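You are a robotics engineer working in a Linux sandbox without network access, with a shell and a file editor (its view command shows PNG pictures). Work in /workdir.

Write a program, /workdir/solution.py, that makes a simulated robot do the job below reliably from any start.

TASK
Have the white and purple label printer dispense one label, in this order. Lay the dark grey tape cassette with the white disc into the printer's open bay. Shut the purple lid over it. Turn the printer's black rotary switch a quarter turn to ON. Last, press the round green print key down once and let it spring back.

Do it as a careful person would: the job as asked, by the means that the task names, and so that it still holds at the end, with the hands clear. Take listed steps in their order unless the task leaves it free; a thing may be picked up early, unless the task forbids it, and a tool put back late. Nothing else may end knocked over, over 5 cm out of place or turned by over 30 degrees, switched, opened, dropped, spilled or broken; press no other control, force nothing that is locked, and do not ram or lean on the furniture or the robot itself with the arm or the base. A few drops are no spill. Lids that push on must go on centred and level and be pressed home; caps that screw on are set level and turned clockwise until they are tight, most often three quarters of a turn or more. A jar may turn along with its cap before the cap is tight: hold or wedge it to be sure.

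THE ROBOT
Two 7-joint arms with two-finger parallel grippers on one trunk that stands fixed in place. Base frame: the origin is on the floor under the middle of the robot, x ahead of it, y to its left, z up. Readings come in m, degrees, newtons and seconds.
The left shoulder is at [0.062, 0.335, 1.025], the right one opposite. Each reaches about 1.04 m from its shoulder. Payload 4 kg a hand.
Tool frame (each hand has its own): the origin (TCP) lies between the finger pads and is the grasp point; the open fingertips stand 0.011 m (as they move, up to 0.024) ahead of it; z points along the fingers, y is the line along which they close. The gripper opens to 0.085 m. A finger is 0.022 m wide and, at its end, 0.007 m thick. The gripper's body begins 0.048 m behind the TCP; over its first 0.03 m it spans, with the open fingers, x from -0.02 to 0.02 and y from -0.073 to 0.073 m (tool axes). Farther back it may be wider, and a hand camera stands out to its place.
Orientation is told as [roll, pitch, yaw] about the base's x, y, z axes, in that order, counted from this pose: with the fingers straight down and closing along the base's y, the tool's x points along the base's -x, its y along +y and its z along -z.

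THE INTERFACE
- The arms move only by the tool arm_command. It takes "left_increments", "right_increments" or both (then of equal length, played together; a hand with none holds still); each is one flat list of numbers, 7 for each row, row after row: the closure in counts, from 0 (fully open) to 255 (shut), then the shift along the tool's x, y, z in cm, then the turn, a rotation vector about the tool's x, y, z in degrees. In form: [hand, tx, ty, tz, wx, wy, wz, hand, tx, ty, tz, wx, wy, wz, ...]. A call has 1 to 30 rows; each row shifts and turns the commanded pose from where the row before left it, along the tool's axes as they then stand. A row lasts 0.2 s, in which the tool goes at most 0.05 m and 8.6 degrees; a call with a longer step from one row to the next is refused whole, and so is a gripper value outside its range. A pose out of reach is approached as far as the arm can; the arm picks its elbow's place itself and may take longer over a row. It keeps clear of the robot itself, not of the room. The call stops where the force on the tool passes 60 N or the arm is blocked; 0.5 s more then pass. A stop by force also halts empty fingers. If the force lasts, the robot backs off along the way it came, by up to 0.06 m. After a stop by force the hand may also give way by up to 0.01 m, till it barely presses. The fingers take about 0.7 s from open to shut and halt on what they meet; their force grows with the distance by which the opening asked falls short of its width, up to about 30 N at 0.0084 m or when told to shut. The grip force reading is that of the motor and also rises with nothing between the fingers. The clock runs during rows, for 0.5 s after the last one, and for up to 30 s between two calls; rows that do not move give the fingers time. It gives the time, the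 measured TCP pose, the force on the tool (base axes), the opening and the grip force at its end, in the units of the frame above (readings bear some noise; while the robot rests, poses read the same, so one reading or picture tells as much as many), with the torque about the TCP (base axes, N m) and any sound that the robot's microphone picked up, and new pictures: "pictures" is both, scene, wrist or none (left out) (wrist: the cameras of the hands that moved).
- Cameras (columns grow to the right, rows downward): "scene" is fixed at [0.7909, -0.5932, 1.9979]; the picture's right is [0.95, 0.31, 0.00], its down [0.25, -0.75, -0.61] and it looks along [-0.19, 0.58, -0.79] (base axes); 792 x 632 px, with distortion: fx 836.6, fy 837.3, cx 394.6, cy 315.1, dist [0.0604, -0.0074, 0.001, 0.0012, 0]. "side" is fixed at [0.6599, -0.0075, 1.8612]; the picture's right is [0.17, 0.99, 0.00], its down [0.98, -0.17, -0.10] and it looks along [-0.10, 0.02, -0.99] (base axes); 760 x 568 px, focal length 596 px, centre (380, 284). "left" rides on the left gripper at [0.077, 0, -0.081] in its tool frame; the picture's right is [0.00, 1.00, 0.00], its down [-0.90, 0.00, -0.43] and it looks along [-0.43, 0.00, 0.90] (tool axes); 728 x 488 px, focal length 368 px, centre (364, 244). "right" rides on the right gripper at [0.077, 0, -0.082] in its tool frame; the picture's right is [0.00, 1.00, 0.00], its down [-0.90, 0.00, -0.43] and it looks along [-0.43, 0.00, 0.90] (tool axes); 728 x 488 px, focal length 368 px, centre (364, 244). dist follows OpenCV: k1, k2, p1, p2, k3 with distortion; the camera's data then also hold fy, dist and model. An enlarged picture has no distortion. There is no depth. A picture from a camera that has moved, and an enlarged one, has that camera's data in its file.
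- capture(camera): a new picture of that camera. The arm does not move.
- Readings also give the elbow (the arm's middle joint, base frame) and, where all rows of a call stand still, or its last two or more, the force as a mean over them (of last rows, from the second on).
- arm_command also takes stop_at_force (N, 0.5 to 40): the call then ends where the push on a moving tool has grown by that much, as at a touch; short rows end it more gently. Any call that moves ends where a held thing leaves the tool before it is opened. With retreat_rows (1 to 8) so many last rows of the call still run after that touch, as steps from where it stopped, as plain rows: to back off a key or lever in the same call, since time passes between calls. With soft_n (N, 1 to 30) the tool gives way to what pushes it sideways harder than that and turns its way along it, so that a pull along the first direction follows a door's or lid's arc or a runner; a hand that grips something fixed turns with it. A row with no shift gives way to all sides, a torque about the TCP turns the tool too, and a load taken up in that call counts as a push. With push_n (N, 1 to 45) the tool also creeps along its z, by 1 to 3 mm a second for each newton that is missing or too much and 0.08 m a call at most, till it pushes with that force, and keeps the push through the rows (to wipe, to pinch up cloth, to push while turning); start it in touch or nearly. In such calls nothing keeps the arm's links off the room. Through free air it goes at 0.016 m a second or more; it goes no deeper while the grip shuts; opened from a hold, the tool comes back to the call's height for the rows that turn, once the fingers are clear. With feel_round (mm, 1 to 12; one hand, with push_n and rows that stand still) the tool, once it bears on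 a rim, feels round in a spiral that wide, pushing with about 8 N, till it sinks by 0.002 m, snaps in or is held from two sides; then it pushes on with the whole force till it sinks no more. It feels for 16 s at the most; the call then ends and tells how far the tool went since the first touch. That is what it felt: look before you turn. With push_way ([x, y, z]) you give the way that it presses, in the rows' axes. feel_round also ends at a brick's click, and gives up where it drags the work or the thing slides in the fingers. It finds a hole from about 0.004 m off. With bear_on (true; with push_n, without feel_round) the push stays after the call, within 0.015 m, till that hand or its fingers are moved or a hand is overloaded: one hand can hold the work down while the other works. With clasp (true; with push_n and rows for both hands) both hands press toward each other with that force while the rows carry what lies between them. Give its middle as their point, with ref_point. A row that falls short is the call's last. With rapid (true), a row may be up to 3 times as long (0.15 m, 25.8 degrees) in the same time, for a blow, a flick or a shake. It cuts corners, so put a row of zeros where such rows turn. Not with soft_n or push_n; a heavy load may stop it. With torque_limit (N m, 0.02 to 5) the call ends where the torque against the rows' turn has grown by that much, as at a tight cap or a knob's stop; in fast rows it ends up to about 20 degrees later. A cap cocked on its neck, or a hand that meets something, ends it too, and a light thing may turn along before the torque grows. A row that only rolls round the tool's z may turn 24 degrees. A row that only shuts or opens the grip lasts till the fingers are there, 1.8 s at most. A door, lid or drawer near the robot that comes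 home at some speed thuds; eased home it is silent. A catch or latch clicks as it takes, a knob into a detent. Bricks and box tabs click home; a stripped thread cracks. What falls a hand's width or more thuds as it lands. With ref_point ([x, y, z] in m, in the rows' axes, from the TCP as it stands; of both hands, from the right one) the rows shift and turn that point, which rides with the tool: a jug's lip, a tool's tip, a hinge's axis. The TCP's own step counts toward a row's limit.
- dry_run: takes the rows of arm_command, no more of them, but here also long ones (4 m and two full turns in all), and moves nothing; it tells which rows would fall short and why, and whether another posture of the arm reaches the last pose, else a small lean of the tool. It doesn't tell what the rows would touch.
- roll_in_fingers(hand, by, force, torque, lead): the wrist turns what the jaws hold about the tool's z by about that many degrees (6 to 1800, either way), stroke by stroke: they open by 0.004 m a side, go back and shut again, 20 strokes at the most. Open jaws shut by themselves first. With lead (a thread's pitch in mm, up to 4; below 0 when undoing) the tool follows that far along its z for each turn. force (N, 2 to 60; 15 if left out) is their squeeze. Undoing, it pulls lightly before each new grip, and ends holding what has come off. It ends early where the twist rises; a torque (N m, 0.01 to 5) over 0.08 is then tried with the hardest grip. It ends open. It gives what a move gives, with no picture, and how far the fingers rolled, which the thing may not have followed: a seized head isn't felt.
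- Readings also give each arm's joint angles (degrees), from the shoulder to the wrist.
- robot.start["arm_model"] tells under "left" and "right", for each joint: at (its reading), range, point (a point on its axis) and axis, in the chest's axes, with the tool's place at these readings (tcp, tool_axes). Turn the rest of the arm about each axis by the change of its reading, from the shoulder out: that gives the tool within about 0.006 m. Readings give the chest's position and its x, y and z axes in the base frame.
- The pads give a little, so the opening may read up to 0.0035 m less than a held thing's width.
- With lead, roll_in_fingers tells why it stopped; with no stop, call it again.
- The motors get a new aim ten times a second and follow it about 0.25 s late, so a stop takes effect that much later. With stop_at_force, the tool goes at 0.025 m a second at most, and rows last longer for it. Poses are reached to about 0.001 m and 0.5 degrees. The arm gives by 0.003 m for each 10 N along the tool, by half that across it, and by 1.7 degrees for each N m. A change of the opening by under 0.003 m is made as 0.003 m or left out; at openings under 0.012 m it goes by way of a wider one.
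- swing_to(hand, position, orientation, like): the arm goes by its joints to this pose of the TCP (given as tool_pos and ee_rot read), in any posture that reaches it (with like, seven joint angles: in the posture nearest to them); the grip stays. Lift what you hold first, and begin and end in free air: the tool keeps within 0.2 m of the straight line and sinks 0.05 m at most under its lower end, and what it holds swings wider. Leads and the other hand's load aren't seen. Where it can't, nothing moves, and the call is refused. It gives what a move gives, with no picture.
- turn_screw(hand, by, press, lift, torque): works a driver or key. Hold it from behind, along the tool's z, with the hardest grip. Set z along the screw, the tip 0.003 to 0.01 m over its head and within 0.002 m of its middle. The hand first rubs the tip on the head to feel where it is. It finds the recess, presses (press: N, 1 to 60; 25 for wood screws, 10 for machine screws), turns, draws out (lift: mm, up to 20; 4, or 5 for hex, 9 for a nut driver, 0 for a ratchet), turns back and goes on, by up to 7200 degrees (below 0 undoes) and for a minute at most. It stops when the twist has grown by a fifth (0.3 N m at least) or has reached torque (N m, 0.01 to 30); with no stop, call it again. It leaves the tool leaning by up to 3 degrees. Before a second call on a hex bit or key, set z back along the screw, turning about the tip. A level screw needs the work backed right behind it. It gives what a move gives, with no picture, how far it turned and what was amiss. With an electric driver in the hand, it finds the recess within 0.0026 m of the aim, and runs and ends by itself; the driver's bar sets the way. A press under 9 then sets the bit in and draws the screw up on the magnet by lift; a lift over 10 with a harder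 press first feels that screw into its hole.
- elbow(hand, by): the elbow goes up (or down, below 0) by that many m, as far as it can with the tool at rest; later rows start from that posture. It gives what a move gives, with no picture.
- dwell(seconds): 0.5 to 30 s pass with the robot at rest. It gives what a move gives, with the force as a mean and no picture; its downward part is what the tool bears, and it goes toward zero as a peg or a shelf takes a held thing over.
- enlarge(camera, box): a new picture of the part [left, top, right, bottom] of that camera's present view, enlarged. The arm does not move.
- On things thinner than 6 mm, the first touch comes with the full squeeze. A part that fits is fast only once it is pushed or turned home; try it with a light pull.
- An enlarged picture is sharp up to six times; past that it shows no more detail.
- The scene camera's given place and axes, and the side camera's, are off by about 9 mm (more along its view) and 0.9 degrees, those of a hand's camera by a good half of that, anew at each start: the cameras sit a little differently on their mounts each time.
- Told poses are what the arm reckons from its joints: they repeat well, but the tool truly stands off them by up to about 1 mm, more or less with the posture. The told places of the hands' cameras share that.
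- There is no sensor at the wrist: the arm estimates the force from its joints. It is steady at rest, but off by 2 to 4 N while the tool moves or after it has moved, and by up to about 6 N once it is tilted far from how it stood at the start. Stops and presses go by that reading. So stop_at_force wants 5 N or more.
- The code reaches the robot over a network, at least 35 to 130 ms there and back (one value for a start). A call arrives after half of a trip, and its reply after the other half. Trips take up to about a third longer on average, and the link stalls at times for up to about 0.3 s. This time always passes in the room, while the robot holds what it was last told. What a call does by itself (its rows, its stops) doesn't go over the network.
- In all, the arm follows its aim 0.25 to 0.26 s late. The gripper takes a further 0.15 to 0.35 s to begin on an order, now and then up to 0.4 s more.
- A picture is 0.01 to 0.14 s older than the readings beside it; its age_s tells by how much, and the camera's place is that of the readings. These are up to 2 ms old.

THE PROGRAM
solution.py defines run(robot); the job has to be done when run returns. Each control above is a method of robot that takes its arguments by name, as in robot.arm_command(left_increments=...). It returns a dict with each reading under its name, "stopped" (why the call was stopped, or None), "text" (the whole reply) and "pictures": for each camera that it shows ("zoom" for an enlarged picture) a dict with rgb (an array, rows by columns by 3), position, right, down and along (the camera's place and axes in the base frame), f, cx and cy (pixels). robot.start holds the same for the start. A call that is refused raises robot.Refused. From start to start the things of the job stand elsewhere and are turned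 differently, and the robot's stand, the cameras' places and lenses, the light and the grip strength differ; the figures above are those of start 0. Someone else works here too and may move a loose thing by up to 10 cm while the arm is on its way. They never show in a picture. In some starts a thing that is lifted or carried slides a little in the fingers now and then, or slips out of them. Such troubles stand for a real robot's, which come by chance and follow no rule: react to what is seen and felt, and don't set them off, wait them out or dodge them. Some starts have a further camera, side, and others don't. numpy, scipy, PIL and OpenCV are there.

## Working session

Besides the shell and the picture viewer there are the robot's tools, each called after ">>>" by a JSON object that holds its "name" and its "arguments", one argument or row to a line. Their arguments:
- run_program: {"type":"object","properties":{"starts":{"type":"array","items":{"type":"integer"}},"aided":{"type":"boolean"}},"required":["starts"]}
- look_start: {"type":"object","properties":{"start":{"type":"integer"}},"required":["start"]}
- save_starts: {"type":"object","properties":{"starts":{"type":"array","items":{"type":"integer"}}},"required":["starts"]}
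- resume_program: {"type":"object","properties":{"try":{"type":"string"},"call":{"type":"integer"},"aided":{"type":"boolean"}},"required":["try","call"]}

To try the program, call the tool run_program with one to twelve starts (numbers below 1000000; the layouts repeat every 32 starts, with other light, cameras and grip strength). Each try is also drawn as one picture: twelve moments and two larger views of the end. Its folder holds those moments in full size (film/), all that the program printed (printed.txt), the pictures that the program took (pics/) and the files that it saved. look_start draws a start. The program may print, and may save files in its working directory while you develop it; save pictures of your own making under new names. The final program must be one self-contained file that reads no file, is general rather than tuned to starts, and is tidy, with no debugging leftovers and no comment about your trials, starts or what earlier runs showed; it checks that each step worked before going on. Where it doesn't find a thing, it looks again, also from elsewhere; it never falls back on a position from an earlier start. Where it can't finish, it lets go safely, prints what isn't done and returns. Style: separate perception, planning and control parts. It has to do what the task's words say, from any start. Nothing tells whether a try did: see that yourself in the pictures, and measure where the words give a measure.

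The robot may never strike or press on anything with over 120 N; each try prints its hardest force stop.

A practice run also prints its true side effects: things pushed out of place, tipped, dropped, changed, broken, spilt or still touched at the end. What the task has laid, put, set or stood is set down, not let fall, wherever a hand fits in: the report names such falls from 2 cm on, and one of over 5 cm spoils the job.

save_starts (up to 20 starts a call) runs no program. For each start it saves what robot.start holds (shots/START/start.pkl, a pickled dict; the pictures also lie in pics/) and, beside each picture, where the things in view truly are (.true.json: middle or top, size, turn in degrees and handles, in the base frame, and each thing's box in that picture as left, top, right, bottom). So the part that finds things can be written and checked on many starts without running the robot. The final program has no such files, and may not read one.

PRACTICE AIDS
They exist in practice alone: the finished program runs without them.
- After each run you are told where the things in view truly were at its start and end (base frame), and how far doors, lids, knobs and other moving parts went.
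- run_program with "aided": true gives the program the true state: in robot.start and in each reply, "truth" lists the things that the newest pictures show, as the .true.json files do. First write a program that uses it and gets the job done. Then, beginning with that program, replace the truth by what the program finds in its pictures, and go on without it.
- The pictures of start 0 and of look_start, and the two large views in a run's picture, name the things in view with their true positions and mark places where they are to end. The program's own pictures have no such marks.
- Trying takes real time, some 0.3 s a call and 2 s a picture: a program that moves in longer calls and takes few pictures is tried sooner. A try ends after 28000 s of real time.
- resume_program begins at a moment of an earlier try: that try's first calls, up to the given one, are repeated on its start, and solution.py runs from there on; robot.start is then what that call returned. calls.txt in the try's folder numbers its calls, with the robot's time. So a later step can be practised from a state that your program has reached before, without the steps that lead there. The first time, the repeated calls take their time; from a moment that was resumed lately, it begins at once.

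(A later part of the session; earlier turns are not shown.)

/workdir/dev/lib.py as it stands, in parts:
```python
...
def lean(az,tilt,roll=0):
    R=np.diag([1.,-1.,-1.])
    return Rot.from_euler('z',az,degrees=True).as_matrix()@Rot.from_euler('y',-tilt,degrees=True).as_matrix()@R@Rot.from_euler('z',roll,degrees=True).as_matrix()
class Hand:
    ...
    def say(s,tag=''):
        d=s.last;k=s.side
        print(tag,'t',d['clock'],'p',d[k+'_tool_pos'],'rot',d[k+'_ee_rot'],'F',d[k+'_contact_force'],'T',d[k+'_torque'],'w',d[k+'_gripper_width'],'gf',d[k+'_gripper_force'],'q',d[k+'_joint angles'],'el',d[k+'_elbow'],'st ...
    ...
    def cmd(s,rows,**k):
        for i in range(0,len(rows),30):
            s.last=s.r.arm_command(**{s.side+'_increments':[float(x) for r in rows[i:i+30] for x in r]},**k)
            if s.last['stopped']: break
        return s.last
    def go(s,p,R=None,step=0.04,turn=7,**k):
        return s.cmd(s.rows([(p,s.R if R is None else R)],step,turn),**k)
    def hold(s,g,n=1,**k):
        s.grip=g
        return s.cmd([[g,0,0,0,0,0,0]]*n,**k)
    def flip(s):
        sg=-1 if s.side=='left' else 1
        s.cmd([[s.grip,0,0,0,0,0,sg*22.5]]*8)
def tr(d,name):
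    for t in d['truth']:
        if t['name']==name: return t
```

>>> {"name": "run_program", "arguments": {
  "starts": [1],
  "aided": true
}}

```text
start 1: the program ran to its end; ended at 94 s after 69 calls; force stops 0; side effects: none; picture: runs/003_start1/film.png
truly, at the start (base frame, m): tape cassette middle [0.565, -0.046, 0.888], turned -120.0 degrees; label printer cassette bay top [0.83, 0.06, 0.92], turned -90.0 degrees; label printer lid middle [0.887, 0.06, 0.984], turned to 110.0 degrees (shut 0.0, open 110.0); label printer switch middle [0.83, -0.025, 0.953], turned to 0.0 degrees (shut 0.0, open 90.0); label printer print key middle [0.755, -0.03, 0.921], slid to -0.0 (shut 0.0, open 0.005); ceiling light switch middle [0.48, 0.467, 1.2], turned to 7.0 degrees (shut -7.0, open 7.0); painted finger plate middle [0.57, -0.12, 0.884], turned 0.0 degrees; spliced lead middle [0.57, -0.2, 0.885], turned 5.0 degrees; hot-air stand nozzle middle [0.702, -0.38, 1.153], slid to 0.0 (shut 0.0, open 0.1)
truly, at the end (base frame, m): tape cassette middle [0.565, -0.046, 0.888], turned -120.0 degrees; label printer cassette bay top [0.83, 0.06, 0.92], turned -90.0 degrees; label printer lid middle [0.887, 0.06, 0.984], turned to 110.0 degrees (shut 0.0, open 110.0); label printer switch middle [0.83, -0.025, 0.953], turned to 0.0 degrees (shut 0.0, open 90.0); label printer print key middle [0.755, -0.03, 0.921], slid to -0.0 (shut 0.0, open 0.005); label printer middle [0.8, 0.043, 0.91], turned -90.0 degrees; painted finger plate middle [0.57, -0.12, 0.884], turned 0.0 degrees; electric bench wire drawer middle [0.688, -0.04, 0.738], slid to 0.0 (shut 0.0, open 0.351); spliced lead middle [0.57, -0.2, 0.885], turned 5.0 degrees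; electric bench tape drawer middle [0.688, -0.04, 0.58], slid to 0.0 (shut 0.0, open 0.351); hot-air stand nozzle middle [0.702, -0.38, 1.153], slid to 0.0 (shut 0.0, open 0.1)
truly, parts that move: label printer lid turns from 0 (shut) to 110 (open) degrees: 110 at the start, 110 to 110 on the way, 110 at the end; label printer switch turns from 0 (shut) to 90 (open) degrees: 0 at the start, 0 to 0 on the way, 0 at the end; label printer print key slides from 0 (shut) to 5 (open) mm: -0 at the start, -0 to -0 on the way, -0 at the end; ceiling light switch turns from -7 (shut) to 7 (open) degrees: 7 at the start, 7 to 7 on the way, 7 at the end; hot-air stand nozzle slides from 0 (shut) to 100 (open) mm: 0 at the start, 0 to 0 on the way, 0 at the end; electric bench wire drawer slides from 0 (shut) to 351 (open) mm: 0 at the start, 0 to 0 on the way, 0 at the end; electric bench tape drawer slides from 0 (shut) to 351 (open) mm: 0 at the start, 0 to 0 on the way, 0 at the end
.3, 179.8] F [-0.5, -0.7, 4.3] T [0.33, -0.18, 0.52] w 0.0625 gf 0.7 q [65.6, 37.7, 47.0, 118.3, 22.6, -6.7, -58.3] el [0.1741, 0.0949, 1.355] stop None []
tilt 45 g 215 free t 68.7 p [0.5998, 0.1194, 0.9151] rot [0.1, 45.2, 179.9] F [0.5, -1.8, -0.6] T [0.37, -0.02, 0.53] w 0.0127 gf 0.0 q [65.6, 35.3, 46.6, 117.6, 23.2, -4.1, -57.6] el [0.1689, 0.1081, 1.3651] stop None []
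  touch t 71.0 p [0.5998, 0.1195, 0.9051] rot [0.0, 45.2, 179.9] F [1.7, -2.7, -1.4] T [0.29, -0.13, 0.63] w 0.0127 gf 0.0 q [65.6, 36.9, 46.7, 118.0, 22.3, -5.8, -57.6] el [0.1731, 0.0999, 1.3579] stop stopped in row 8 (left hand): the force on the tool changed by as much as was asked; the commanded pose now lies on the row's line, as far along as the tool got []
  rest t 72.2 p [0.6, 0.1195, 0.9051] rot [0.1, 45.2, 179.9] F [2.1, -2.8, -2.1] T [0.29, -0.14, 0.62] w 0.0127 gf 0.1 q [65.5, 36.9, 46.7, 118.0, 22.3, -5.8, -57.6] el [0.1731, 0.0999, 1.3579] stop None []
tilt 45 g 255 free t 75.3 p [0.5999, 0.1199, 0.9148] rot [0.0, 45.2, 179.8] F [0.3, -2.6, -2.7] T [0.56, -0.13, 0.58] w 0.0 gf 28.7 q [65.5, 35.3, 46.5, 117.6, 22.8, -4.1, -57.1] el [0.169, 0.1079, 1.3649] stop None []
  touch t 77.6 p [0.6, 0.1195, 0.9047] rot [0.0, 45.2, 179.8] F [0.9, -1.8, -2.2] T [0.24, -0.04, 0.48] w 0.0 gf 28.8 q [65.5, 36.9, 46.6, 118.0, 22.0, -5.8, -57.2] el [0.1732, 0.1002, 1.358] stop stopped in row 8 (left hand): the force on the tool changed by as much as was asked; the commanded pose now lies on the row's line, as far along as the tool got []
  rest t 78.8 p [0.6002, 0.1194, 0.9047] rot [0.0, 45.2, 179.8] F [1.3, -1.9, -2.7] T [0.26, -0.06, 0.47] w 0.0 gf 28.0 q [65.5, 36.9, 46.6, 118.0, 22.0, -5.8, -57.2] el [0.1732, 0.1002, 1.358] stop None []
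  deeper t 80.2 p [0.6003, 0.1193, 0.9047] rot [0.0, 45.3, 179.8] F [1.5, -1.9, -0.4] T [0.26, -0.11, 0.43] w 0.0 gf 28.3 q [65.6, 37.0, 46.7, 118.1, 21.9, -5.9, -57.2] el [0.1729, 0.0991, 1.358] stop None []
  deeper t 81.6 p [0.6002, 0.1193, 0.9047] rot [0.1, 45.3, 179.8] F [0.7, -1.6, 1.6] T [0.24, -0.1, 0.45] w 0.0 gf 28.0 q [65.6, 37.1, 46.8, 118.1, 21.8, -6.0, -57.2] el [0.1729, 0.0991, 1.358] stop None []
  deeper t 83.0 p [0.6002, 0.1193, 0.9047] rot [0.1, 45.4, 179.9] F [0.2, -1.5, 3.5] T [0.28, -0.08, 0.43] w 0.0 gf 28.2 q [65.7, 37.1, 46.9, 118.2, 21.8, -6.2, -57.2] el [0.1731, 0.0979, 1.358] stop None []
0 0.0853 0.1
32 0.0745 0.0
64 0.0645 0.0
96 0.0532 0.1
128 0.0425 0.0
160 0.0312 0.1
192 0.0213 0.1
224 0.0105 0.0
every row is in reach
```

```bash
cd /workdir; d=$(ls -d runs/* | tail -1); echo $d; sed -e 's/ q \[.*el \[[^]]*\]//' $d/printed.txt; ls $d/pics
```

```text
runs/003_start1
tilt 0 g 0 free t 8.4 p [0.5998, 0.1195, 0.9147] rot [0.0, 0.1, 180.0] F [0.7, 0.4, -0.4] T [0.09, -0.06, 0.09] w 0.0853 gf 0.0 stop None []
  touch t 12.1 p [0.5999, 0.1198, 0.8911] rot [0.0, 0.0, -180.0] F [-0.9, 0.6, 0.2] T [0.01, 0.15, 0.0] w 0.0853 gf 0.3 stop stopped in row 16 (left hand): the force on the tool changed by as much as was asked; the commanded pose now lies on the row's line, as far along as the tool got []
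  rest t 13.3 p [0.6, 0.1197, 0.8912] rot [0.0, 0.1, 180.0] F [-0.6, 0.4, -0.4] T [0.04, 0.11, 0.04] w 0.0853 gf 0.2 stop None []
tilt 0 g 70 free t 16.5 p [0.6011, 0.1201, 0.9149] rot [0.1, 0.0, 180.0] F [0.6, -0.1, 0.2] T [0.14, 0.07, 0.09] w 0.0625 gf 0.0 stop None []
  touch t 19.4 p [0.599, 0.1199, 0.8983] rot [0.0, 0.0, -180.0] F [-0.4, 0.8, 1.2] T [0.05, -0.11, 0.11] w 0.0625 gf 0.1 stop stopped in row 12 (left hand): the force on the tool changed by as much as was asked; the commanded pose now lies on the row's line, as far along as the tool got []
  rest t 20.6 p [0.5992, 0.1198, 0.8984] rot [0.0, 0.0, 180.0] F [-0.2, 0.7, 0.6] T [0.01, -0.12, 0.1] w 0.0625 gf 0.0 stop None []
  deeper t 22.0 p [0.5992, 0.1198, 0.8983] rot [0.0, 0.0, 180.0] F [-0.1, 0.6, 2.8] T [0.01, -0.1, 0.11] w 0.0625 gf 0.6 stop None []
  deeper t 23.4 p [0.5992, 0.1197, 0.8983] rot [0.0, 0.1, 180.0] F [-0.6, 0.9, 4.4] T [0.01, -0.08, 0.12] w 0.0625 gf 0.2 stop None []
  deeper t 24.8 p [0.5992, 0.1197, 0.8983] rot [0.0, 0.1, 180.0] F [-1.1, 1.1, 5.9] T [0.05, -0.06, 0.08] w 0.0625 gf 0.6 stop None []
tilt 0 g 215 free t 28.7 p [0.6002, 0.1196, 0.9152] rot [0.1, 0.1, 180.0] F [-0.5, 0.2, 0.0] T [0.12, 0.03, -0.01] w 0.0132 gf 0.1 stop None []
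  touch t 31.1 p [0.5999, 0.1196, 0.9046] rot [0.0, 0.0, 180.0] F [0.8, 1.2, 0.4] T [0.05, 0.17, 0.17] w 0.0132 gf 0.1 stop stopped in row 9 (left hand): the force on the tool changed by as much as was asked; the commanded pose now lies on the row's line, as far along as the tool got []
  rest t 32.3 p [0.6, 0.1195, 0.9046] rot [0.0, 0.1, 180.0] F [1.1, 1.1, -0.2] T [0.02, 0.18, 0.17] w 0.0132 gf 0.0 stop None []
tilt 0 g 255 free t 35.7 p [0.6004, 0.1205, 0.9144] rot [-0.1, -0.4, 180.0] F [-0.9, 0.6, -0.8] T [-0.06, -0.09, -0.01] w 0.0 gf 26.7 stop None []
  touch t 38.0 p [0.6001, 0.1204, 0.9041] rot [-0.1, -0.4, 180.0] F [0.6, 0.9, 2.2] T [0.05, 0.1, 0.21] w 0.0 gf 26.8 stop stopped in row 9 (left hand): the force on the tool changed by as much as was asked; the commanded pose now lies on the row's line, as far along as the tool got []
  rest t 39.2 p [0.6001, 0.1203, 0.9041] rot [-0.1, -0.4, 180.0] F [0.7, 0.8, 1.9] T [0.03, 0.12, 0.2] w 0.0 gf 27.4 stop None []
  deeper t 40.6 p [0.6001, 0.1203, 0.9041] rot [-0.1, -0.3, 180.0] F [0.4, 0.9, 4.1] T [0.05, 0.1, 0.17] w 0.0 gf 27.2 stop None []
  deeper t 42.0 p [0.6001, 0.1203, 0.9041] rot [-0.1, -0.3, 180.0] F [-0.3, 1.2, 5.6] T [0.03, 0.1, 0.21] w 0.0 gf 26.7 stop None []
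  deeper t 43.4 p [0.6001, 0.1203, 0.904] rot [-0.1, -0.2, 180.0] F [-0.9, 1.5, 7.1] T [0.04, 0.12, 0.22] w 0.0 gf 26.8 stop None []
tilt 45 g 0 free t 49.4 p [0.6005, 0.1201, 0.9147] rot [-0.1, 45.3, -179.8] F [0.3, -1.3, -2.0] T [0.34, -0.06, 0.5] w 0.0853 gf 0.0 stop None []
  touch t 52.6 p [0.5998, 0.12, 0.8954] rot [0.0, 45.3, -179.8] F [0.6, -1.0, -1.6] T [0.4, -0.15, 0.4] w 0.0853 gf 0.1 stop stopped in row 13 (left hand): the force on the tool changed by as much as was asked; the commanded pose now lies on the row's line, as far along as the tool got []
  rest t 53.8 p [0.5998, 0.12, 0.8955] rot [-0.1, 45.3, -179.8] F [0.5, -1.0, -2.0] T [0.42, -0.15, 0.4] w 0.0853 gf 0.5 stop None []
tilt 45 g 70 free t 57.0 p [0.6001, 0.1201, 0.9145] rot [-0.5, 45.0, 179.5] F [-0.1, -0.7, -1.9] T [0.17, -0.04, 0.42] w 0.0625 gf 0.0 stop None []
  touch t 59.6 p [0.5997, 0.1202, 0.9009] rot [-0.2, 45.1, 179.7] F [0.1, -1.5, -1.2] T [0.29, -0.17, 0.5] w 0.0625 gf 0.0 stop stopped in row 10 (left hand): the force on the tool changed by as much as was asked; the commanded pose now lies on the row's line, as far along as the tool got []
  rest t 60.8 p [0.5999, 0.1201, 0.9009] rot [-0.2, 45.1, 179.7] F [0.4, -1.4, -1.8] T [0.32, -0.18, 0.54] w 0.0625 gf 0.4 stop None []
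  deeper t 62.2 p [0.6, 0.1201, 0.9008] rot [0.0, 45.2, 179.8] F [0.7, -1.1, 0.4] T [0.26, -0.17, 0.52] w 0.0625 gf 0.1 stop None []
  deeper t 63.6 p [0.5999, 0.1201, 0.9008] rot [0.0, 45.2, 179.8] F [-0.1, -0.9, 2.5] T [0.29, -0.2, 0.5] w 0.0625 gf 0.0 stop None []
  deeper t 65.0 p [0.6, 0.12, 0.9007] rot [0.0, 45.3, 179.8] F [-0.5, -0.7, 4.3] T [0.33, -0.18, 0.52] w 0.0625 gf 0.7 stop None []
tilt 45 g 215 free t 68.7 p [0.5998, 0.1194, 0.9151] rot [0.1, 45.2, 179.9] F [0.5, -1.8, -0.6] T [0.37, -0.02, 0.53] w 0.0127 gf 0.0 stop None []
  touch t 71.0 p [0.5998, 0.1195, 0.9051] rot [0.0, 45.2, 179.9] F [1.7, -2.7, -1.4] T [0.29, -0.13, 0.63] w 0.0127 gf 0.0 stop stopped in row 8 (left hand): the force on the tool changed by as much as was asked; the commanded pose now lies on the row's line, as far along as the tool got []
  rest t 72.2 p [0.6, 0.1195, 0.9051] rot [0.1, 45.2, 179.9] F [2.1, -2.8, -2.1] T [0.29, -0.14, 0.62] w 0.0127 gf 0.1 stop None []
tilt 45 g 255 free t 75.3 p [0.5999, 0.1199, 0.9148] rot [0.0, 45.2, 179.8] F [0.3, -2.6, -2.7] T [0.56, -0.13, 0.58] w 0.0 gf 28.7 stop None []
  touch t 77.6 p [0.6, 0.1195, 0.9047] rot [0.0, 45.2, 179.8] F [0.9, -1.8, -2.2] T [0.24, -0.04, 0.48] w 0.0 gf 28.8 stop stopped in row 8 (left hand): the force on the tool changed by as much as was asked; the commanded pose now lies on the row's line, as far along as the tool got []
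  rest t 78.8 p [0.6002, 0.1194, 0.9047] rot [0.0, 45.2, 179.8] F [1.3, -1.9, -2.7] T [0.26, -0.06, 0.47] w 0.0 gf 28.0 stop None []
  deeper t 80.2 p [0.6003, 0.1193, 0.9047] rot [0.0, 45.3, 179.8] F [1.5, -1.9, -0.4] T [0.26, -0.11, 0.43] w 0.0 gf 28.3 stop None []
  deeper t 81.6 p [0.6002, 0.1193, 0.9047] rot [0.1, 45.3, 179.8] F [0.7, -1.6, 1.6] T [0.24, -0.1, 0.45] w 0.0 gf 28.0 stop None []
  deeper t 83.0 p [0.6002, 0.1193, 0.9047] rot [0.1, 45.4, 179.9] F [0.2, -1.5, 3.5] T [0.28, -0.08, 0.43] w 0.0 gf 28.2 stop None []
0 0.0853 0.1
32 0.0745 0.0
64 0.0645 0.0
96 0.0532 0.1
128 0.0425 0.0
160 0.0312 0.1
192 0.0213 0.1
224 0.0105 0.0
every row is in reach
000_left.json
000_left.png
000_right.json
000_right.png
000_scene.json
000_scene.png
000_side.json
000_side.png
019_left.json
019_left.png
036_left.json
036_left.png
055_left.json
055_left.png
072_left.json
072_left.png
083_zoom.json
083_zoom.png
```

```bash
cd /workdir; cat >> dev/lib.py <<'E'
SH={'left':np.array([0.06,0.33,1.025]),'right':np.array([0.06,-0.33,1.025])}
def reach(p,R,side='left'): return np.linalg.norm(np.array(p)-0.3095*R[:,2]-SH[side])
def tip(w): return np.interp(w,[0,0.013,0.04,0.0625,0.0853],[0.0241,0.0246,0.0228,0.0183,0.0111])
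def corner(R,w): return R[:,2]*tip(w)-R[:,0]*0.011
def zoom_on(robot,cam,X,half):
    p=robot.start['pictures'][cam]
    X=np.array(X)-p['position']
    u=p['cx']+p['f']*X@p['right']/(X@p['along']); v=p['cy']+p['f']*X@p['down']/(X@p['along'])
    h=half*p['f']/(X@p['along']);H,W=p['rgb'].shape[:2]
    return robot.enlarge(camera=cam,box=[int(max(0,u-h*1.25)),int(max(0,v-h)),int(min(W,u+h*1.25)),int(min(v+h,H))])
E
cat > dev/e3.py <<'E'
def run(robot):
    bay=np.array(tr(robot.start,'label printer cassette bay')['top'])+[0,0,0.02]
    c=tr(robot.start,'tape cassette')
    L=Hand(robot,'left'); L.flip()
    log=[]
    def shot(tag):
        L.say(tag)
        d=robot.capture(camera='left'); log.append((tag,L.last[L.side+'_tool_pos'],L.last[L.side+'_ee_rot'],d['pictures']['left'],d['truth']))
        pickle.dump(log,open('log.pkl','wb'))
        return d
    def state():
        d=zoom_on(robot,'scene',bay+[0,-0.03,0.02],0.1)
        for t in d['truth']:
            if 'label' in t['name'] or 'cass' in t['name']: print('   ',t['name'],t.get('now'),t.get('centre'),t.get('tilt'),t.get('yaw'))
    az=(c['yaw']+25+45)%90-45-25
    cas=np.array(c['centre'])
    tilt=next(t for t in range(25,65) if max(reach(bay+[0,0,0.05],lean(0,t)),reach(cas+[0,0,0.05],lean(az,t)))<0.705)
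    print('az',az,'tilt',tilt)
    R=lean(az,tilt); g=cas+[0,0,0.008-0.007]-corner(R,0.062)
    L.go(g+[0,0,0.15],R); shot('high')
    L.go(g+[0,0,0.04],R); d=shot('pre'); print(tr(d,'tape cassette'))
    L.go(g,R,step=0.015); L.go(g,R); shot('at')
    L.hold(255,1); L.say('closed')
    L.go(g+[0,0,0.03],R,step=0.015); d=shot('held'); print(tr(d,'tape cassette'))
    L.go(g+[0,0,0.09],R)
    R=lean(0,tilt); b=bay-corner(R,0.062)
    L.go(b+[0,0,0.04],R); L.go(b+[0,0,0.02],R);  L.go(b+[0,0,0.015],R); shot('over'); state()
    L.go(b+[0,0,-0.003],R,step=0.003,stop_at_force=6); shot('down'); state()
    L.go(L.p+[0,0,0.001],R)
    L.hold(45,1); L.say('open'); 
    L.go(b+[-0.02,0,0.05],R); L.hold(0,1); shot('placed'); state()
    # lid
    H=bay+[0.041,0,0.002]
    def arc(a,r): return H+r*np.array([-np.cos(np.radians(a)),0,np.sin(np.radians(a))])
    L.hold(255,1)
    def lidpose(a,r,R): return arc(a,r)-R[:,2]*(0.024-0.012)+R[:,0]*0.011
    t=next(t for t in range(25,70) if reach(lidpose(110,0.11,lean(0,t)),lean(0,t))<0.712)
    R=lean(0,t); print('lid tilt',t)
    L.go(lidpose(80,0.125,R),R); L.go(lidpose(110,0.105,R),R); shot('lid0'); state()
    L.go(lidpose(112,0.091,R),R,step=0.003,stop_at_force=6); L.say('lid1'); state()
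    for a in (105,100,90,80,70):
        L.go(lidpose(a,0.088,R),R,step=0.005); L.say(f'lid {a}'); print(L.last['text'][-200:]); state()
E
cat dev/lib.py dev/e3.py > solution.py
cat > dev/last.sh <<'E'
d=$(ls -d /workdir/runs/* | tail -1); echo $d; sed -e 's/ el \[[^]]*\]//' -e 's/the commanded pose now.*got//' $d/printed.txt; ls $d/pics | grep png | tr '\n' ' '
E
```

```text
(no output)
```

>>> {"name": "run_program", "arguments": {
  "starts": [1],
  "aided": true
}}

```text
start 1: the program ran to its end; ended at 37 s after 43 calls; force stops 0; side effects: labeller lid is still touched; picture: runs/004_start1/film.png
truly, at the start (base frame, m): tape cassette middle [0.565, -0.046, 0.888], turned -120.0 degrees; label printer cassette bay top [0.83, 0.06, 0.92], turned -90.0 degrees; label printer lid middle [0.887, 0.06, 0.984], turned to 110.0 degrees (shut 0.0, open 110.0); label printer switch middle [0.83, -0.025, 0.953], turned to 0.0 degrees (shut 0.0, open 90.0); label printer print key middle [0.755, -0.03, 0.921], slid to -0.0 (shut 0.0, open 0.005); ceiling light switch middle [0.48, 0.467, 1.2], turned to 7.0 degrees (shut -7.0, open 7.0); painted finger plate middle [0.57, -0.12, 0.884], turned 0.0 degrees; spliced lead middle [0.57, -0.2, 0.885], turned 5.0 degrees; hot-air stand nozzle middle [0.702, -0.38, 1.153], slid to 0.0 (shut 0.0, open 0.1)
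truly, at the end (base frame, m): tape cassette middle [0.83, 0.06, 0.938], turned -90.0 degrees; label printer cassette bay top [0.83, 0.06, 0.92], turned -90.0 degrees; label printer lid middle [0.854, 0.06, 0.984], turned to 67.4 degrees (shut 0.0, open 110.0); label printer switch middle [0.83, -0.025, 0.953], turned to 0.0 degrees (shut 0.0, open 90.0); label printer print key middle [0.755, -0.03, 0.921], slid to -0.0 (shut 0.0, open 0.005); label printer middle [0.8, 0.042, 0.91], turned -90.0 degrees; label printer cord middle [1.017, -0.051, 0.907]; crimps drawer middle [1.026, 0.068, 1.257], slid to 0.0 (shut 0.0, open 0.1); sleeves drawer middle [1.026, 0.164, 1.257], slid to -0.0 (shut 0.0, open 0.1); electric bench wire drawer middle [0.688, -0.04, 0.738], slid to 0.0 (shut 0.0, open 0.351); painted finger plate middle [0.57, -0.12, 0.884], turned 0.0 degrees; spliced lead middle [0.57, -0.2, 0.885], turned 5.0 degrees; hot-air stand nozzle middle [0.702, -0.38, 1.153], slid to 0.0 (shut 0.0, open 0.1)
truly, parts that move: label printer lid turns from 0 (shut) to 110 (open) degrees: 110 at the start, 67.4 to 110 on the way, 67.4 at the end; label printer switch turns from 0 (shut) to 90 (open) degrees: 0 at the start, 0 to 0 on the way, 0 at the end; label printer print key slides from 0 (shut) to 5 (open) mm: -0 at the start, -0 to -0 on the way, -0 at the end; ceiling light switch turns from -7 (shut) to 7 (open) degrees: 7 at the start, 7 to 7 on the way, 7 at the end; hot-air stand nozzle slides from 0 (shut) to 100 (open) mm: 0 at the start, 0 to 0 on the way, 0 at the end; electric bench wire drawer slides from 0 (shut) to 351 (open) mm: 0 at the start, 0 to 0 on the way, 0 at the end; hot-air stand dial turns from 0 (shut) to 120 (open) degrees: 0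 at the start, 0 to 0 on the way, 0 at the end; electric bench tape drawer slides from 0 (shut) to 351 (open) mm: 0 at the start, 0 to 0 on the way, 0 at the end
.8, 0.042, 0.91] 0 -90.0
    label printer cord None [1.017, -0.051, 0.907] None None
lid 90 t 34.4 p [0.8692, 0.0602, 1.0436] rot [0.4, 48.9, -179.7] F [0.9, -1.7, -2.3] T [0.19, -0.15, 0.26] w 0.0 gf 29.6 q [30.4, 50.6, 14.9, 48.3, 12.2, 37.4, -32.4] el [0.3439, 0.17, 1.2909] stop None []
t_elbow: [0.1111, -0.304, 1.442]
left joints allow a turn about the tool's z of: [230.0, -170.0]
chest position: [-0.0001, -0.0, 1.0249]
chest axes: [[1.0, 0.0, 0.0], [0.0, 1.0, 0.0], [0.0, 0.0, 1.0]]
    tape cassette None [0.83, 0.06, 0.938] 1 -90.0
    label printer cassette bay None None None -90.0
    label printer lid 85.0 [0.868, 0.06, 0.987] None None
    label printer switch 0.0 [0.83, -0.025, 0.953] None None
    label printer print key -0.0 [0.755, -0.03, 0.921] None None
    label printer None [0.8, 0.042, 0.91] 0 -90.0
    label printer cord None [1.017, -0.051, 0.907] None None
lid 80 t 35.9 p [0.8538, 0.0588, 1.0453] rot [-0.3, 49.1, 179.7] F [1.5, -1.2, -3.1] T [0.23, -0.31, 0.51] w 0.0 gf 29.0 q [32.3, 48.3, 16.3, 52.9, 13.3, 35.4, -34.0] el [0.3301, 0.166, 1.303] stop None []
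t_elbow: [0.1111, -0.304, 1.442]
left joints allow a turn about the tool's z of: [230.0, -170.0]
chest position: [-0.0001, -0.0, 1.0249]
chest axes: [[1.0, 0.0, 0.0], [0.0, 1.0, 0.0], [0.0, 0.0, 1.0]]
    tape cassette None [0.83, 0.06, 0.938] 1 -90.0
    label printer cassette bay None None None -90.0
    label printer lid 77.5 [0.862, 0.06, 0.986] None None
    label printer switch 0.0 [0.83, -0.025, 0.953] None None
    label printer print key -0.0 [0.755, -0.03, 0.921] None None
    label printer None [0.8, 0.042, 0.91] 0 -90.0
    label printer cord None [1.017, -0.051, 0.907] None None
lid 70 t 37.3 p [0.8387, 0.0604, 1.0411] rot [-0.3, 49.1, 179.7] F [2.1, -1.3, -0.9] T [0.22, 0.16, 0.47] w 0.0 gf 28.4 q [33.9, 46.3, 17.5, 58.1, 14.1, 32.7, -35.5] el [0.317, 0.1641, 1.314] stop None []
t_elbow: [0.1111, -0.304, 1.442]
left joints allow a turn about the tool's z of: [230.0, -180.0]
chest position: [-0.0001, -0.0, 1.0249]
chest axes: [[1.0, 0.0, 0.0], [0.0, 1.0, 0.0], [0.0, 0.0, 1.0]]
    tape cassette None [0.83, 0.06, 0.938] 1 -90.0
    label printer cassette bay None None None -90.0
    label printer lid 67.4 [0.854, 0.06, 0.984] None None
    label printer switch 0.0 [0.83, -0.025, 0.953] None None
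    label printer print key -0.0 [0.755, -0.03, 0.921] None None
    label printer None [0.8, 0.042, 0.91] 0 -90.0
    label printer cord None [1.017, -0.051, 0.907] None None
```

```bash
cd /workdir; sh dev/last.sh | grep -v '^right\|^chest\|^ft\|^ht' | cut -c1-260
```

```text
/workdir/runs/004_start1
az -30.0 tilt 32
high t 6.3 p [0.5632, -0.047, 1.0609] rot [-0.1, 32.0, 149.6] F [1.3, -0.8, -1.9] T [0.16, -0.12, 0.22] w 0.0853 gf 0.1 q [36.9, 23.2, -3.2, 83.2, 9.1, 42.4, -14.1] stop None []
pre t 7.6 p [0.5656, -0.0462, 0.9509] rot [-0.1, 32.1, 150.0] F [1.3, -1.2, -1.9] T [0.16, 0.18, 0.25] w 0.0853 gf 0.1 q [38.9, 29.6, -0.1, 94.8, 12.0, 24.3, -18.6] stop None []
{'name': 'tape cassette', 'centre': [0.565, -0.046, 0.888], 'size': [0.062, 0.062, 0.016], 'yaw': -120.0, 'tilt': 0, 'foot_top_z': [0.88, 0.896]}
at t 9.7 p [0.5645, -0.0453, 0.9107] rot [-0.1, 32.1, 150.0] F [2.3, -2.0, -1.0] T [0.23, 0.28, 0.33] w 0.0853 gf 0.1 q [40.1, 32.8, 1.7, 98.0, 12.9, 17.9, -20.1] stop None []
closed t 11.5 p [0.5643, -0.0463, 0.9112] rot [-0.1, 32.1, 150.0] F [1.7, -2.2, -2.5] T [0.27, 0.12, 0.35] w 0.062 gf 36.0 q [40.3, 32.8, 1.8, 98.0, 12.9, 17.9, -20.2] stop None []
held t 12.5 p [0.5655, -0.0452, 0.9409] rot [0.2, 31.7, 150.2] F [2.2, -1.1, -2.1] T [0.11, 0.1, 0.29] w 0.062 gf 35.2 q [38.2, 30.5, -0.6, 95.2, 11.8, 23.4, -18.2] stop None []
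{'name': 'tape cassette', 'centre': [0.566, -0.046, 0.918], 'size': [0.062, 0.062, 0.016], 'yaw': -120.0, 'tilt': 1, 'foot_top_z': [0.909, 0.926]}
over t 17.7 p [0.8304, 0.0602, 0.9758] rot [-0.1, 31.8, 179.7] F [0.5, -0.4, -1.6] T [0.14, -0.04, 0.2] w 0.062 gf 35.6 q [26.2, 56.3, 8.1, 37.2, 6.3, 57.5, -25.2] stop None []
    tape cassette None [0.831, 0.061, 0.953] 0 -91.0
    label printer cassette bay None None None -90.0
    label printer lid 110.0 [0.887, 0.06, 0.984] None None
    label printer switch 0.0 [0.83, -0.025, 0.953] None None
    label printer print key -0.0 [0.755, -0.03, 0.921] None None
    label printer None [0.8, 0.043, 0.91] 0 -90.0
    label printer cord None [1.017, -0.051, 0.907] None None
down t 19.7 p [0.8298, 0.06, 0.9617] rot [0.1, 32.2, -179.8] F [-0.3, -0.4, 0.9] T [0.19, -0.14, 0.28] w 0.062 gf 35.7 q [26.6, 56.3, 8.5, 40.2, 6.6, 54.3, -26.3] stop None []
    tape cassette None [0.831, 0.06, 0.938] 0 -90.0
    label printer cassette bay None None None -90.0
    label printer lid 110.0 [0.887, 0.06, 0.984] None None
    label printer switch 0.0 [0.83, -0.025, 0.953] None None
    label printer print key -0.0 [0.755, -0.03, 0.921] None None
    label printer None [0.8, 0.043, 0.91] 0 -90.0
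    label printer cord None [1.017, -0.051, 0.907] None None
open t 22.2 p [0.8297, 0.0603, 0.9595] rot [0.0, 32.1, -179.8] F [1.0, -0.8, -2.0] T [0.15, -0.13, 0.23] w 0.0707 gf 0.1 q [26.6, 56.3, 8.6, 40.4, 6.6, 54.0, -26.4] stop None []
placed t 24.6 p [0.8098, 0.0595, 1.0123] rot [0.0, 32.0, -179.8] F [1.0, -1.6, -2.1] T [0.38, -0.01, 0.4] w 0.0853 gf 0.0 q [27.4, 51.8, 8.5, 40.1, 6.7, 59.0, -26.0] stop None []
    tape cassette None [0.83, 0.06, 0.938] 1 -90.0
    label printer cassette bay None None None -90.0
    label printer lid 110.0 [0.887, 0.06, 0.984] None None
    label printer switch 0.0 [0.83, -0.025, 0.953] None None
    label printer print key -0.0 [0.755, -0.03, 0.921] None None
    label printer None [0.8, 0.042, 0.91] 0 -90.0
    label printer cord None [1.017, -0.051, 0.907] None None
lid tilt 49
lid0 t 28.7 p [0.9048, 0.0607, 1.057] rot [0.5, 49.1, -179.6] F [1.1, -0.9, -2.7] T [0.21, -0.23, 0.45] w 0.0 gf 29.0 q [26.7, 56.9, 12.6, 32.4, 10.3, 45.9, -28.5] stop None []
    tape cassette None [0.83, 0.06, 0.938] 1 -90.0
    label printer cassette bay None None None -90.0
    label printer lid 110.0 [0.887, 0.06, 0.984] None None
    label printer switch 0.0 [0.83, -0.025, 0.953] None None
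    label printer print key -0.0 [0.755, -0.03, 0.921] None None
    label printer None [0.8, 0.042, 0.91] 0 -90.0
    label printer cord None [1.017, -0.051, 0.907] None None
lid1 t 30.5 p [0.9037, 0.0594, 1.0426] rot [-0.1, 49.4, 179.9] F [0.4, -1.4, -2.3] T [0.5, -0.29, 0.46] w 0.0 gf 28.6 q [27.6, 56.7, 13.4, 35.7, 11.0, 42.9, -29.7] stop None []
    tape cassette None [0.83, 0.06, 0.938] 1 -90.0
    label printer cassette bay None None None -90.0
    label printer lid 110.0 [0.887, 0.06, 0.984] None None
    label printer switch 0.0 [0.83, -0.025, 0.953] None None
    label printer print key -0.0 [0.755, -0.03, 0.921] None None
    label printer None [0.8, 0.042, 0.91] 0 -90.0
    label printer cord None [1.017, -0.051, 0.907] None None
lid 105 t 31.8 p [0.892, 0.0604, 1.0455] rot [-0.3, 49.1, 179.7] F [1.9, -0.1, 0.8] T [0.11, -0.16, 0.32] w 0.0 gf 26.0 q [28.4, 54.5, 13.8, 39.7, 11.4, 41.5, -30.4] stop None []
: [0.1111, -0.304, 1.442]
left joints allow a turn about the tool's z of: [220.0, -160.0]
    tape cassette None [0.83, 0.06, 0.938] 1 -90.0
    label printer cassette bay None None None -90.0
    label printer lid 103.9 [0.882, 0.06, 0.985] None None
    label printer switch 0.0 [0.83, -0.025, 0.953] None None
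    label printer print key -0.0 [0.755, -0.03, 0.921] None None
    label printer None [0.8, 0.042, 0.91] 0 -90.0
    label printer cord None [1.017, -0.051, 0.907] None None
lid 100 t 32.9 p [0.8844, 0.0601, 1.0448] rot [0.2, 48.6, -179.9] F [2.3, -0.4, -0.1] T [0.26, 0.02, 0.3] w 0.0 gf 28.9 q [28.8, 53.3, 13.8, 42.0, 11.4, 40.8, -30.7] stop None []
t_elbow: [0.1111, -0.304, 1.442]
left joints allow a turn about the tool's z of: [220.0, -160.0]
    tape cassette None [0.83, 0.06, 0.938] 1 -90.0
    label printer cassette bay None None None -90.0
    label printer lid 95.2 [0.876, 0.06, 0.987] None None
    label printer switch 0.0 [0.83, -0.025, 0.953] None None
    label printer print key -0.0 [0.755, -0.03, 0.921] None None
    label printer None [0.8, 0.042, 0.91] 0 -90.0
    label printer cord None [1.017, -0.051, 0.907] None None
lid 90 t 34.4 p [0.8692, 0.0602, 1.0436] rot [0.4, 48.9, -179.7] F [0.9, -1.7, -2.3] T [0.19, -0.15, 0.26] w 0.0 gf 29.6 q [30.4, 50.6, 14.9, 48.3, 12.2, 37.4, -32.4] stop None []
t_elbow: [0.1111, -0.304, 1.442]
left joints allow a turn about the tool's z of: [230.0, -170.0]
    tape cassette None [0.83, 0.06, 0.938] 1 -90.0
    label printer cassette bay None None None -90.0
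    label printer lid 85.0 [0.868, 0.06, 0.987] None None
    label printer switch 0.0 [0.83, -0.025, 0.953] None None
    label printer print key -0.0 [0.755, -0.03, 0.921] None None
    label printer None [0.8, 0.042, 0.91] 0 -90.0
    label printer cord None [1.017, -0.051, 0.907] None None
lid 80 t 35.9 p [0.8538, 0.0588, 1.0453] rot [-0.3, 49.1, 179.7] F [1.5, -1.2, -3.1] T [0.23, -0.31, 0.51] w 0.0 gf 29.0 q [32.3, 48.3, 16.3, 52.9, 13.3, 35.4, -34.0] stop None []
t_elbow: [0.1111, -0.304, 1.442]
left joints allow a turn about the tool's z of: [230.0, -170.0]
    tape cassette None [0.83, 0.06, 0.938] 1 -90.0
    label printer cassette bay None None None -90.0
    label printer lid 77.5 [0.862, 0.06, 0.986] None None
    label printer switch 0.0 [0.83, -0.025, 0.953] None None
    label printer print key -0.0 [0.755, -0.03, 0.921] None None
    label printer None [0.8, 0.042, 0.91] 0 -90.0
    label printer cord None [1.017, -0.051, 0.907] None None
lid 70 t 37.3 p [0.8387, 0.0604, 1.0411] rot [-0.3, 49.1, 179.7] F [2.1, -1.3, -0.9] T [0.22, 0.16, 0.47] w 0.0 gf 28.4 q [33.9, 46.3, 17.5, 58.1, 14.1, 32.7, -35.5] stop None []
t_elbow: [0.1111, -0.304, 1.442]
left joints allow a turn about the tool's z of: [230.0, -180.0]
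    tape cassette None [0.83, 0.06, 0.938] 1 -90.0
    label printer cassette bay None None None -90.0
    label printer lid 67.4 [0.854, 0.06, 0.984] None None
    label printer switch 0.0 [0.83, -0.025, 0.953] None None
    label printer print key -0.0 [0.755, -0.03, 0.921] None None
    label printer None [0.8, 0.042, 0.91] 0 -90.0
    label printer cord None [1.017, -0.051, 0.907] None None
000_left.png 000_right.png 000_scene.png 000_side.png 004_left.png 006_left.png 009_left.png 013_left.png 019_left.png 020_zoom.png 022_left.png 023_zoom.png 029_left.png 030_zoom.png 035_left.png 036_zoom.png 038_zoom.png 040_zoom.png 043_zoom.png 045_zoom.pn
```

```bash
cd /workdir; cat > dev/mont.py <<'E'
import sys
from PIL import Image, ImageDraw
out=sys.argv[1]; cols=int(sys.argv[2]); w=int(sys.argv[3]); fs=sys.argv[4:]
ims=[Image.open(f).convert('RGB') for f in fs]
h=max(int(w*i.size[1]/i.size[0]) for i in ims)
W=Image.new('RGB',(w*cols,h*((len(ims)+cols-1)//cols)))
for k,(i,f) in enumerate(zip(ims,fs)):
    i=i.resize((w,int(w*i.size[1]/i.size[0])),Image.LANCZOS); ImageDraw.Draw(i).text((3,3),'/'.join(f.split('/')[-3:]),fill='yellow')
    W.paste(i,((k%cols)*w,(k//cols)*h))
W.save(out)
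E
p=runs/004_start1/pics; python3 dev/mont.py v/a.png 2 728 $p/006_left.png $p/013_left.png $p/019_left.png $p/029_left.png $p/023_zoom.png $p/030_zoom.png
```

```text
(no output)
```

View /workdir/v/a.png

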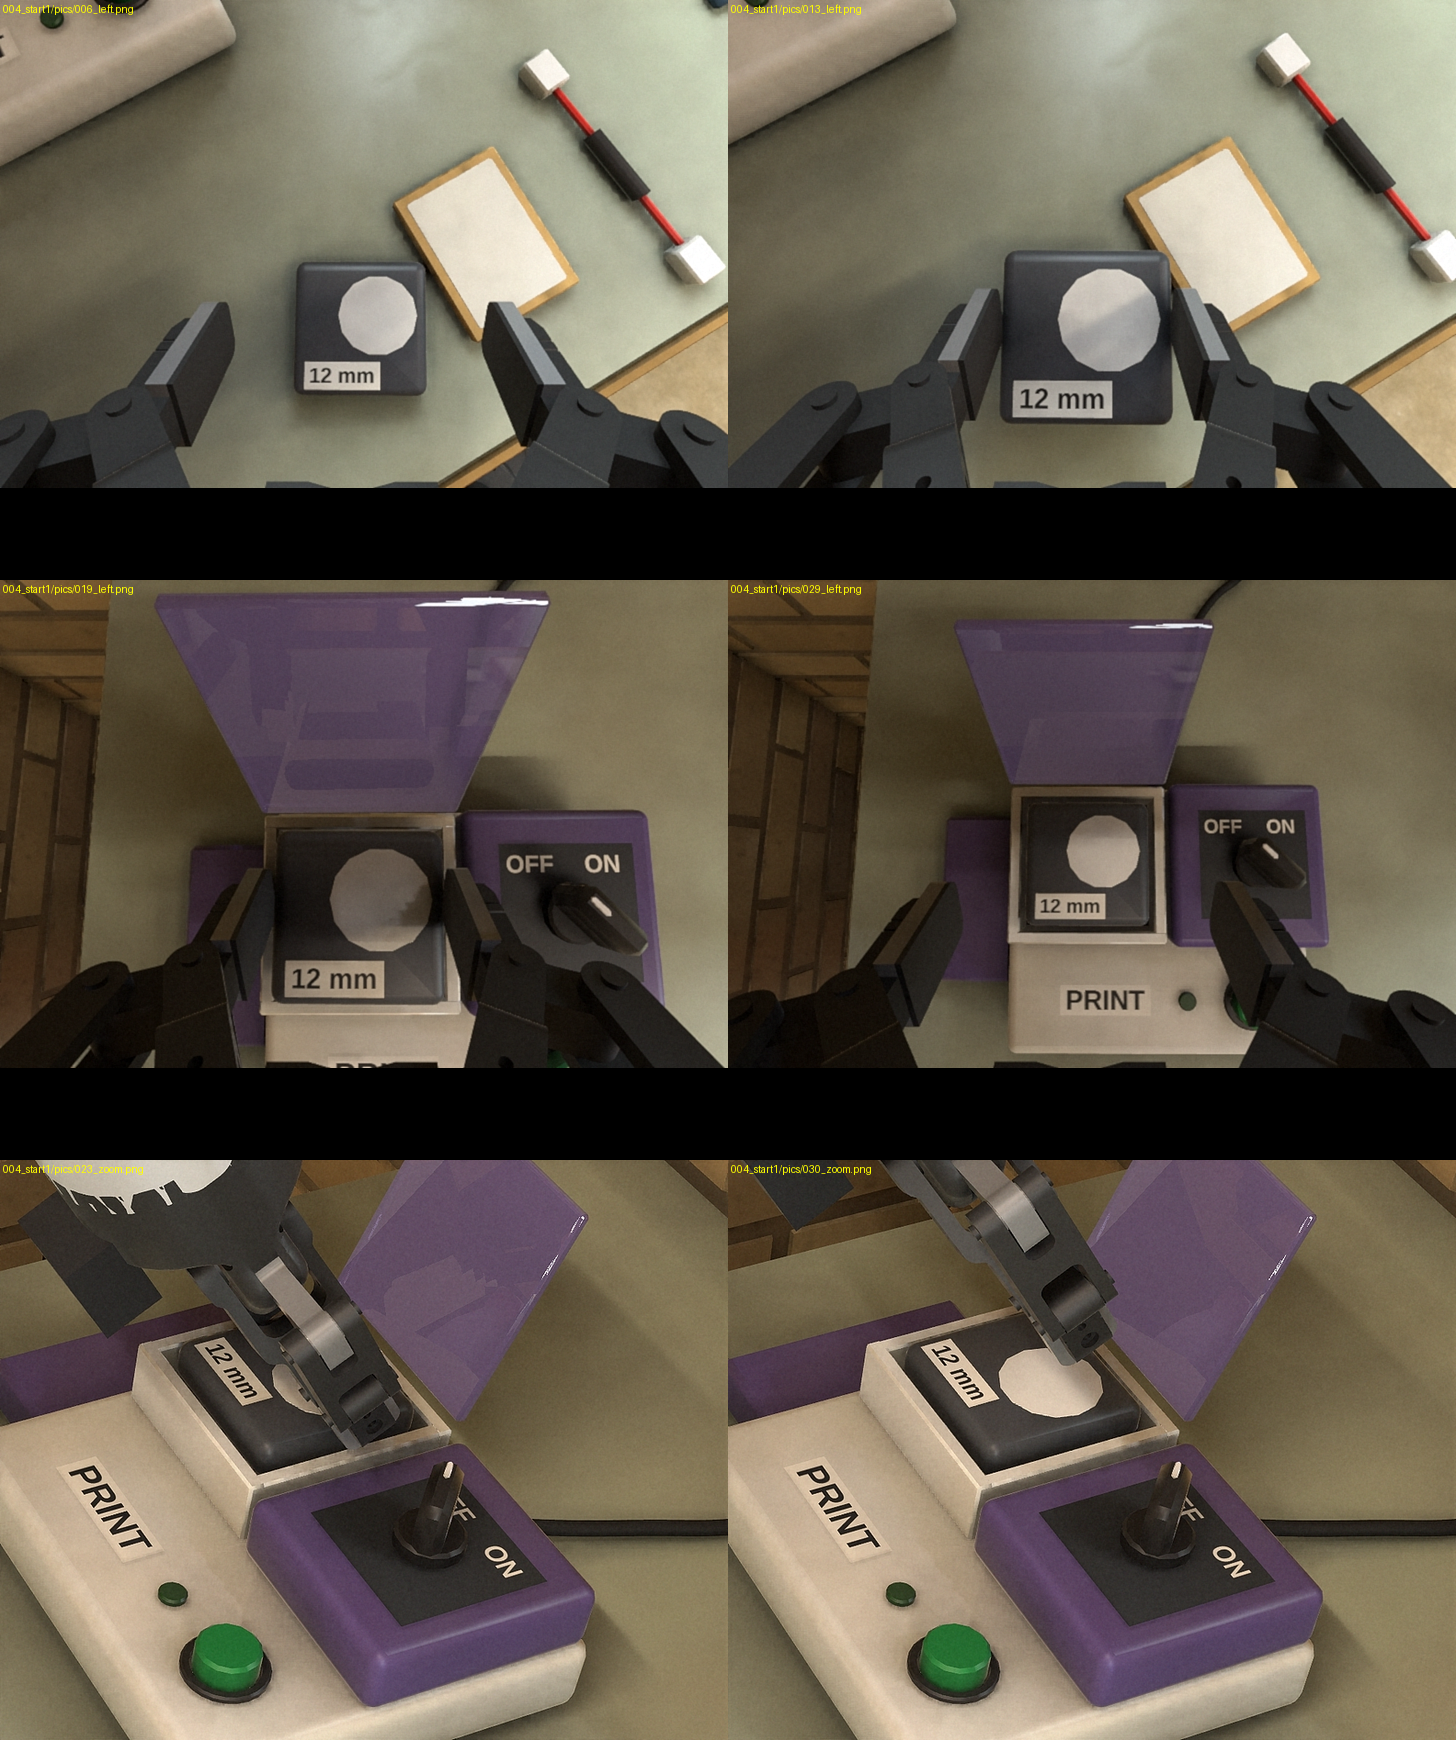

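```bash
cd /workdir; cat runs/004_start1/calls.txt | sed -n 14,28p; cat > dev/common.py <<'E'
class Ex:
    def __init__(s,robot,bay):
        s.robot=robot;s.L=Hand(robot,'left');s.log=[];s.bay=np.array(bay)
        s.sc=robot.capture(camera='scene')['pictures']['scene']
    def shot(s,tag):
        L=s.L;L.say(tag)
        d=s.robot.capture(camera='left'); s.log.append((tag,L.last[L.side+'_tool_pos'],L.last[L.side+'_ee_rot'],d['pictures']['left'],d['truth']))
        pickle.dump(s.log,open('log.pkl','wb'))
        s.show(d)
        return d
    def show(s,d):
        print('     ','; '.join(f"{t['name'].split()[-1]} "+(str(t['now']) if 'now' in t else f"{t.get('centre')} {t.get('tilt')} {t.get('yaw')}") for t in d['truth'] if t['name'].split()[-1] in('cassette','lid','switch','key','printer','label') and 'ceil' not in t['name']))
    def state(s,off=(0,-0.03,0.02),half=0.1):
        p=s.sc;X=s.bay+off-p['position']
        u=p['cx']+p['f']*X@p['right']/(X@p['along']); v=p['cy']+p['f']*X@p['down']/(X@p['along'])
        h=half*p['f']/(X@p['along']);H,W=p['rgb'].shape[:2]
        s.show(s.robot.enlarge(camera='scene',box=[int(max(0,u-h*1.25)),int(max(0,v-h)),int(min(W,u+h*1.25)),int(min(v+h,H))]))
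def extra(d):
    return [l for l in d['text'].split('\n') if not l.startswith(('left','right','chest','clock'))]
E
cat > dev/e4.py <<'E'
def run(robot):
    E=Ex(robot,[0.83,0.06,0.94]);L=E.L;bay=E.bay
    R=lean(0,32);L.hold(255,1)
    b=bay-corner(R,0)
    L.go(b+[0,0,0.015],R);L.go(b+[0,0,0.015],R)
    L.go(b+[0,0,-0.004],R,step=0.003,stop_at_force=6);L.say('touch');print(extra(L.last));E.state()
    for k in range(12):
        L.cmd([[255,*(L.R.T@[0,0,-0.25]),0,0,0]]+[[255,0,0,0,0,0,0]]*2); L.say(f'deeper {L.p[2]-b[2]:.4f}');print(extra(L.last))
        if k%4==3:E.state()
        if L.last['left_contact_force'][2]>35: break
    L.go(b+[-0.02,0,0.06],R);E.shot('pressed');E.state()
E
cat dev/lib.py dev/common.py dev/e4.py > solution.py
```

```text
14 16.9 s arm_command
15 17.7 s arm_command
16 17.8 s capture
17 17.8 s enlarge
18 19.7 s arm_command
19 19.7 s capture
20 19.8 s enlarge
21 20.6 s arm_command
22 22.2 s arm_command
23 23.4 s arm_command
24 24.6 s arm_command
25 24.7 s capture
26 24.8 s enlarge
27 26.4 s arm_command
28 27.6 s arm_command
```

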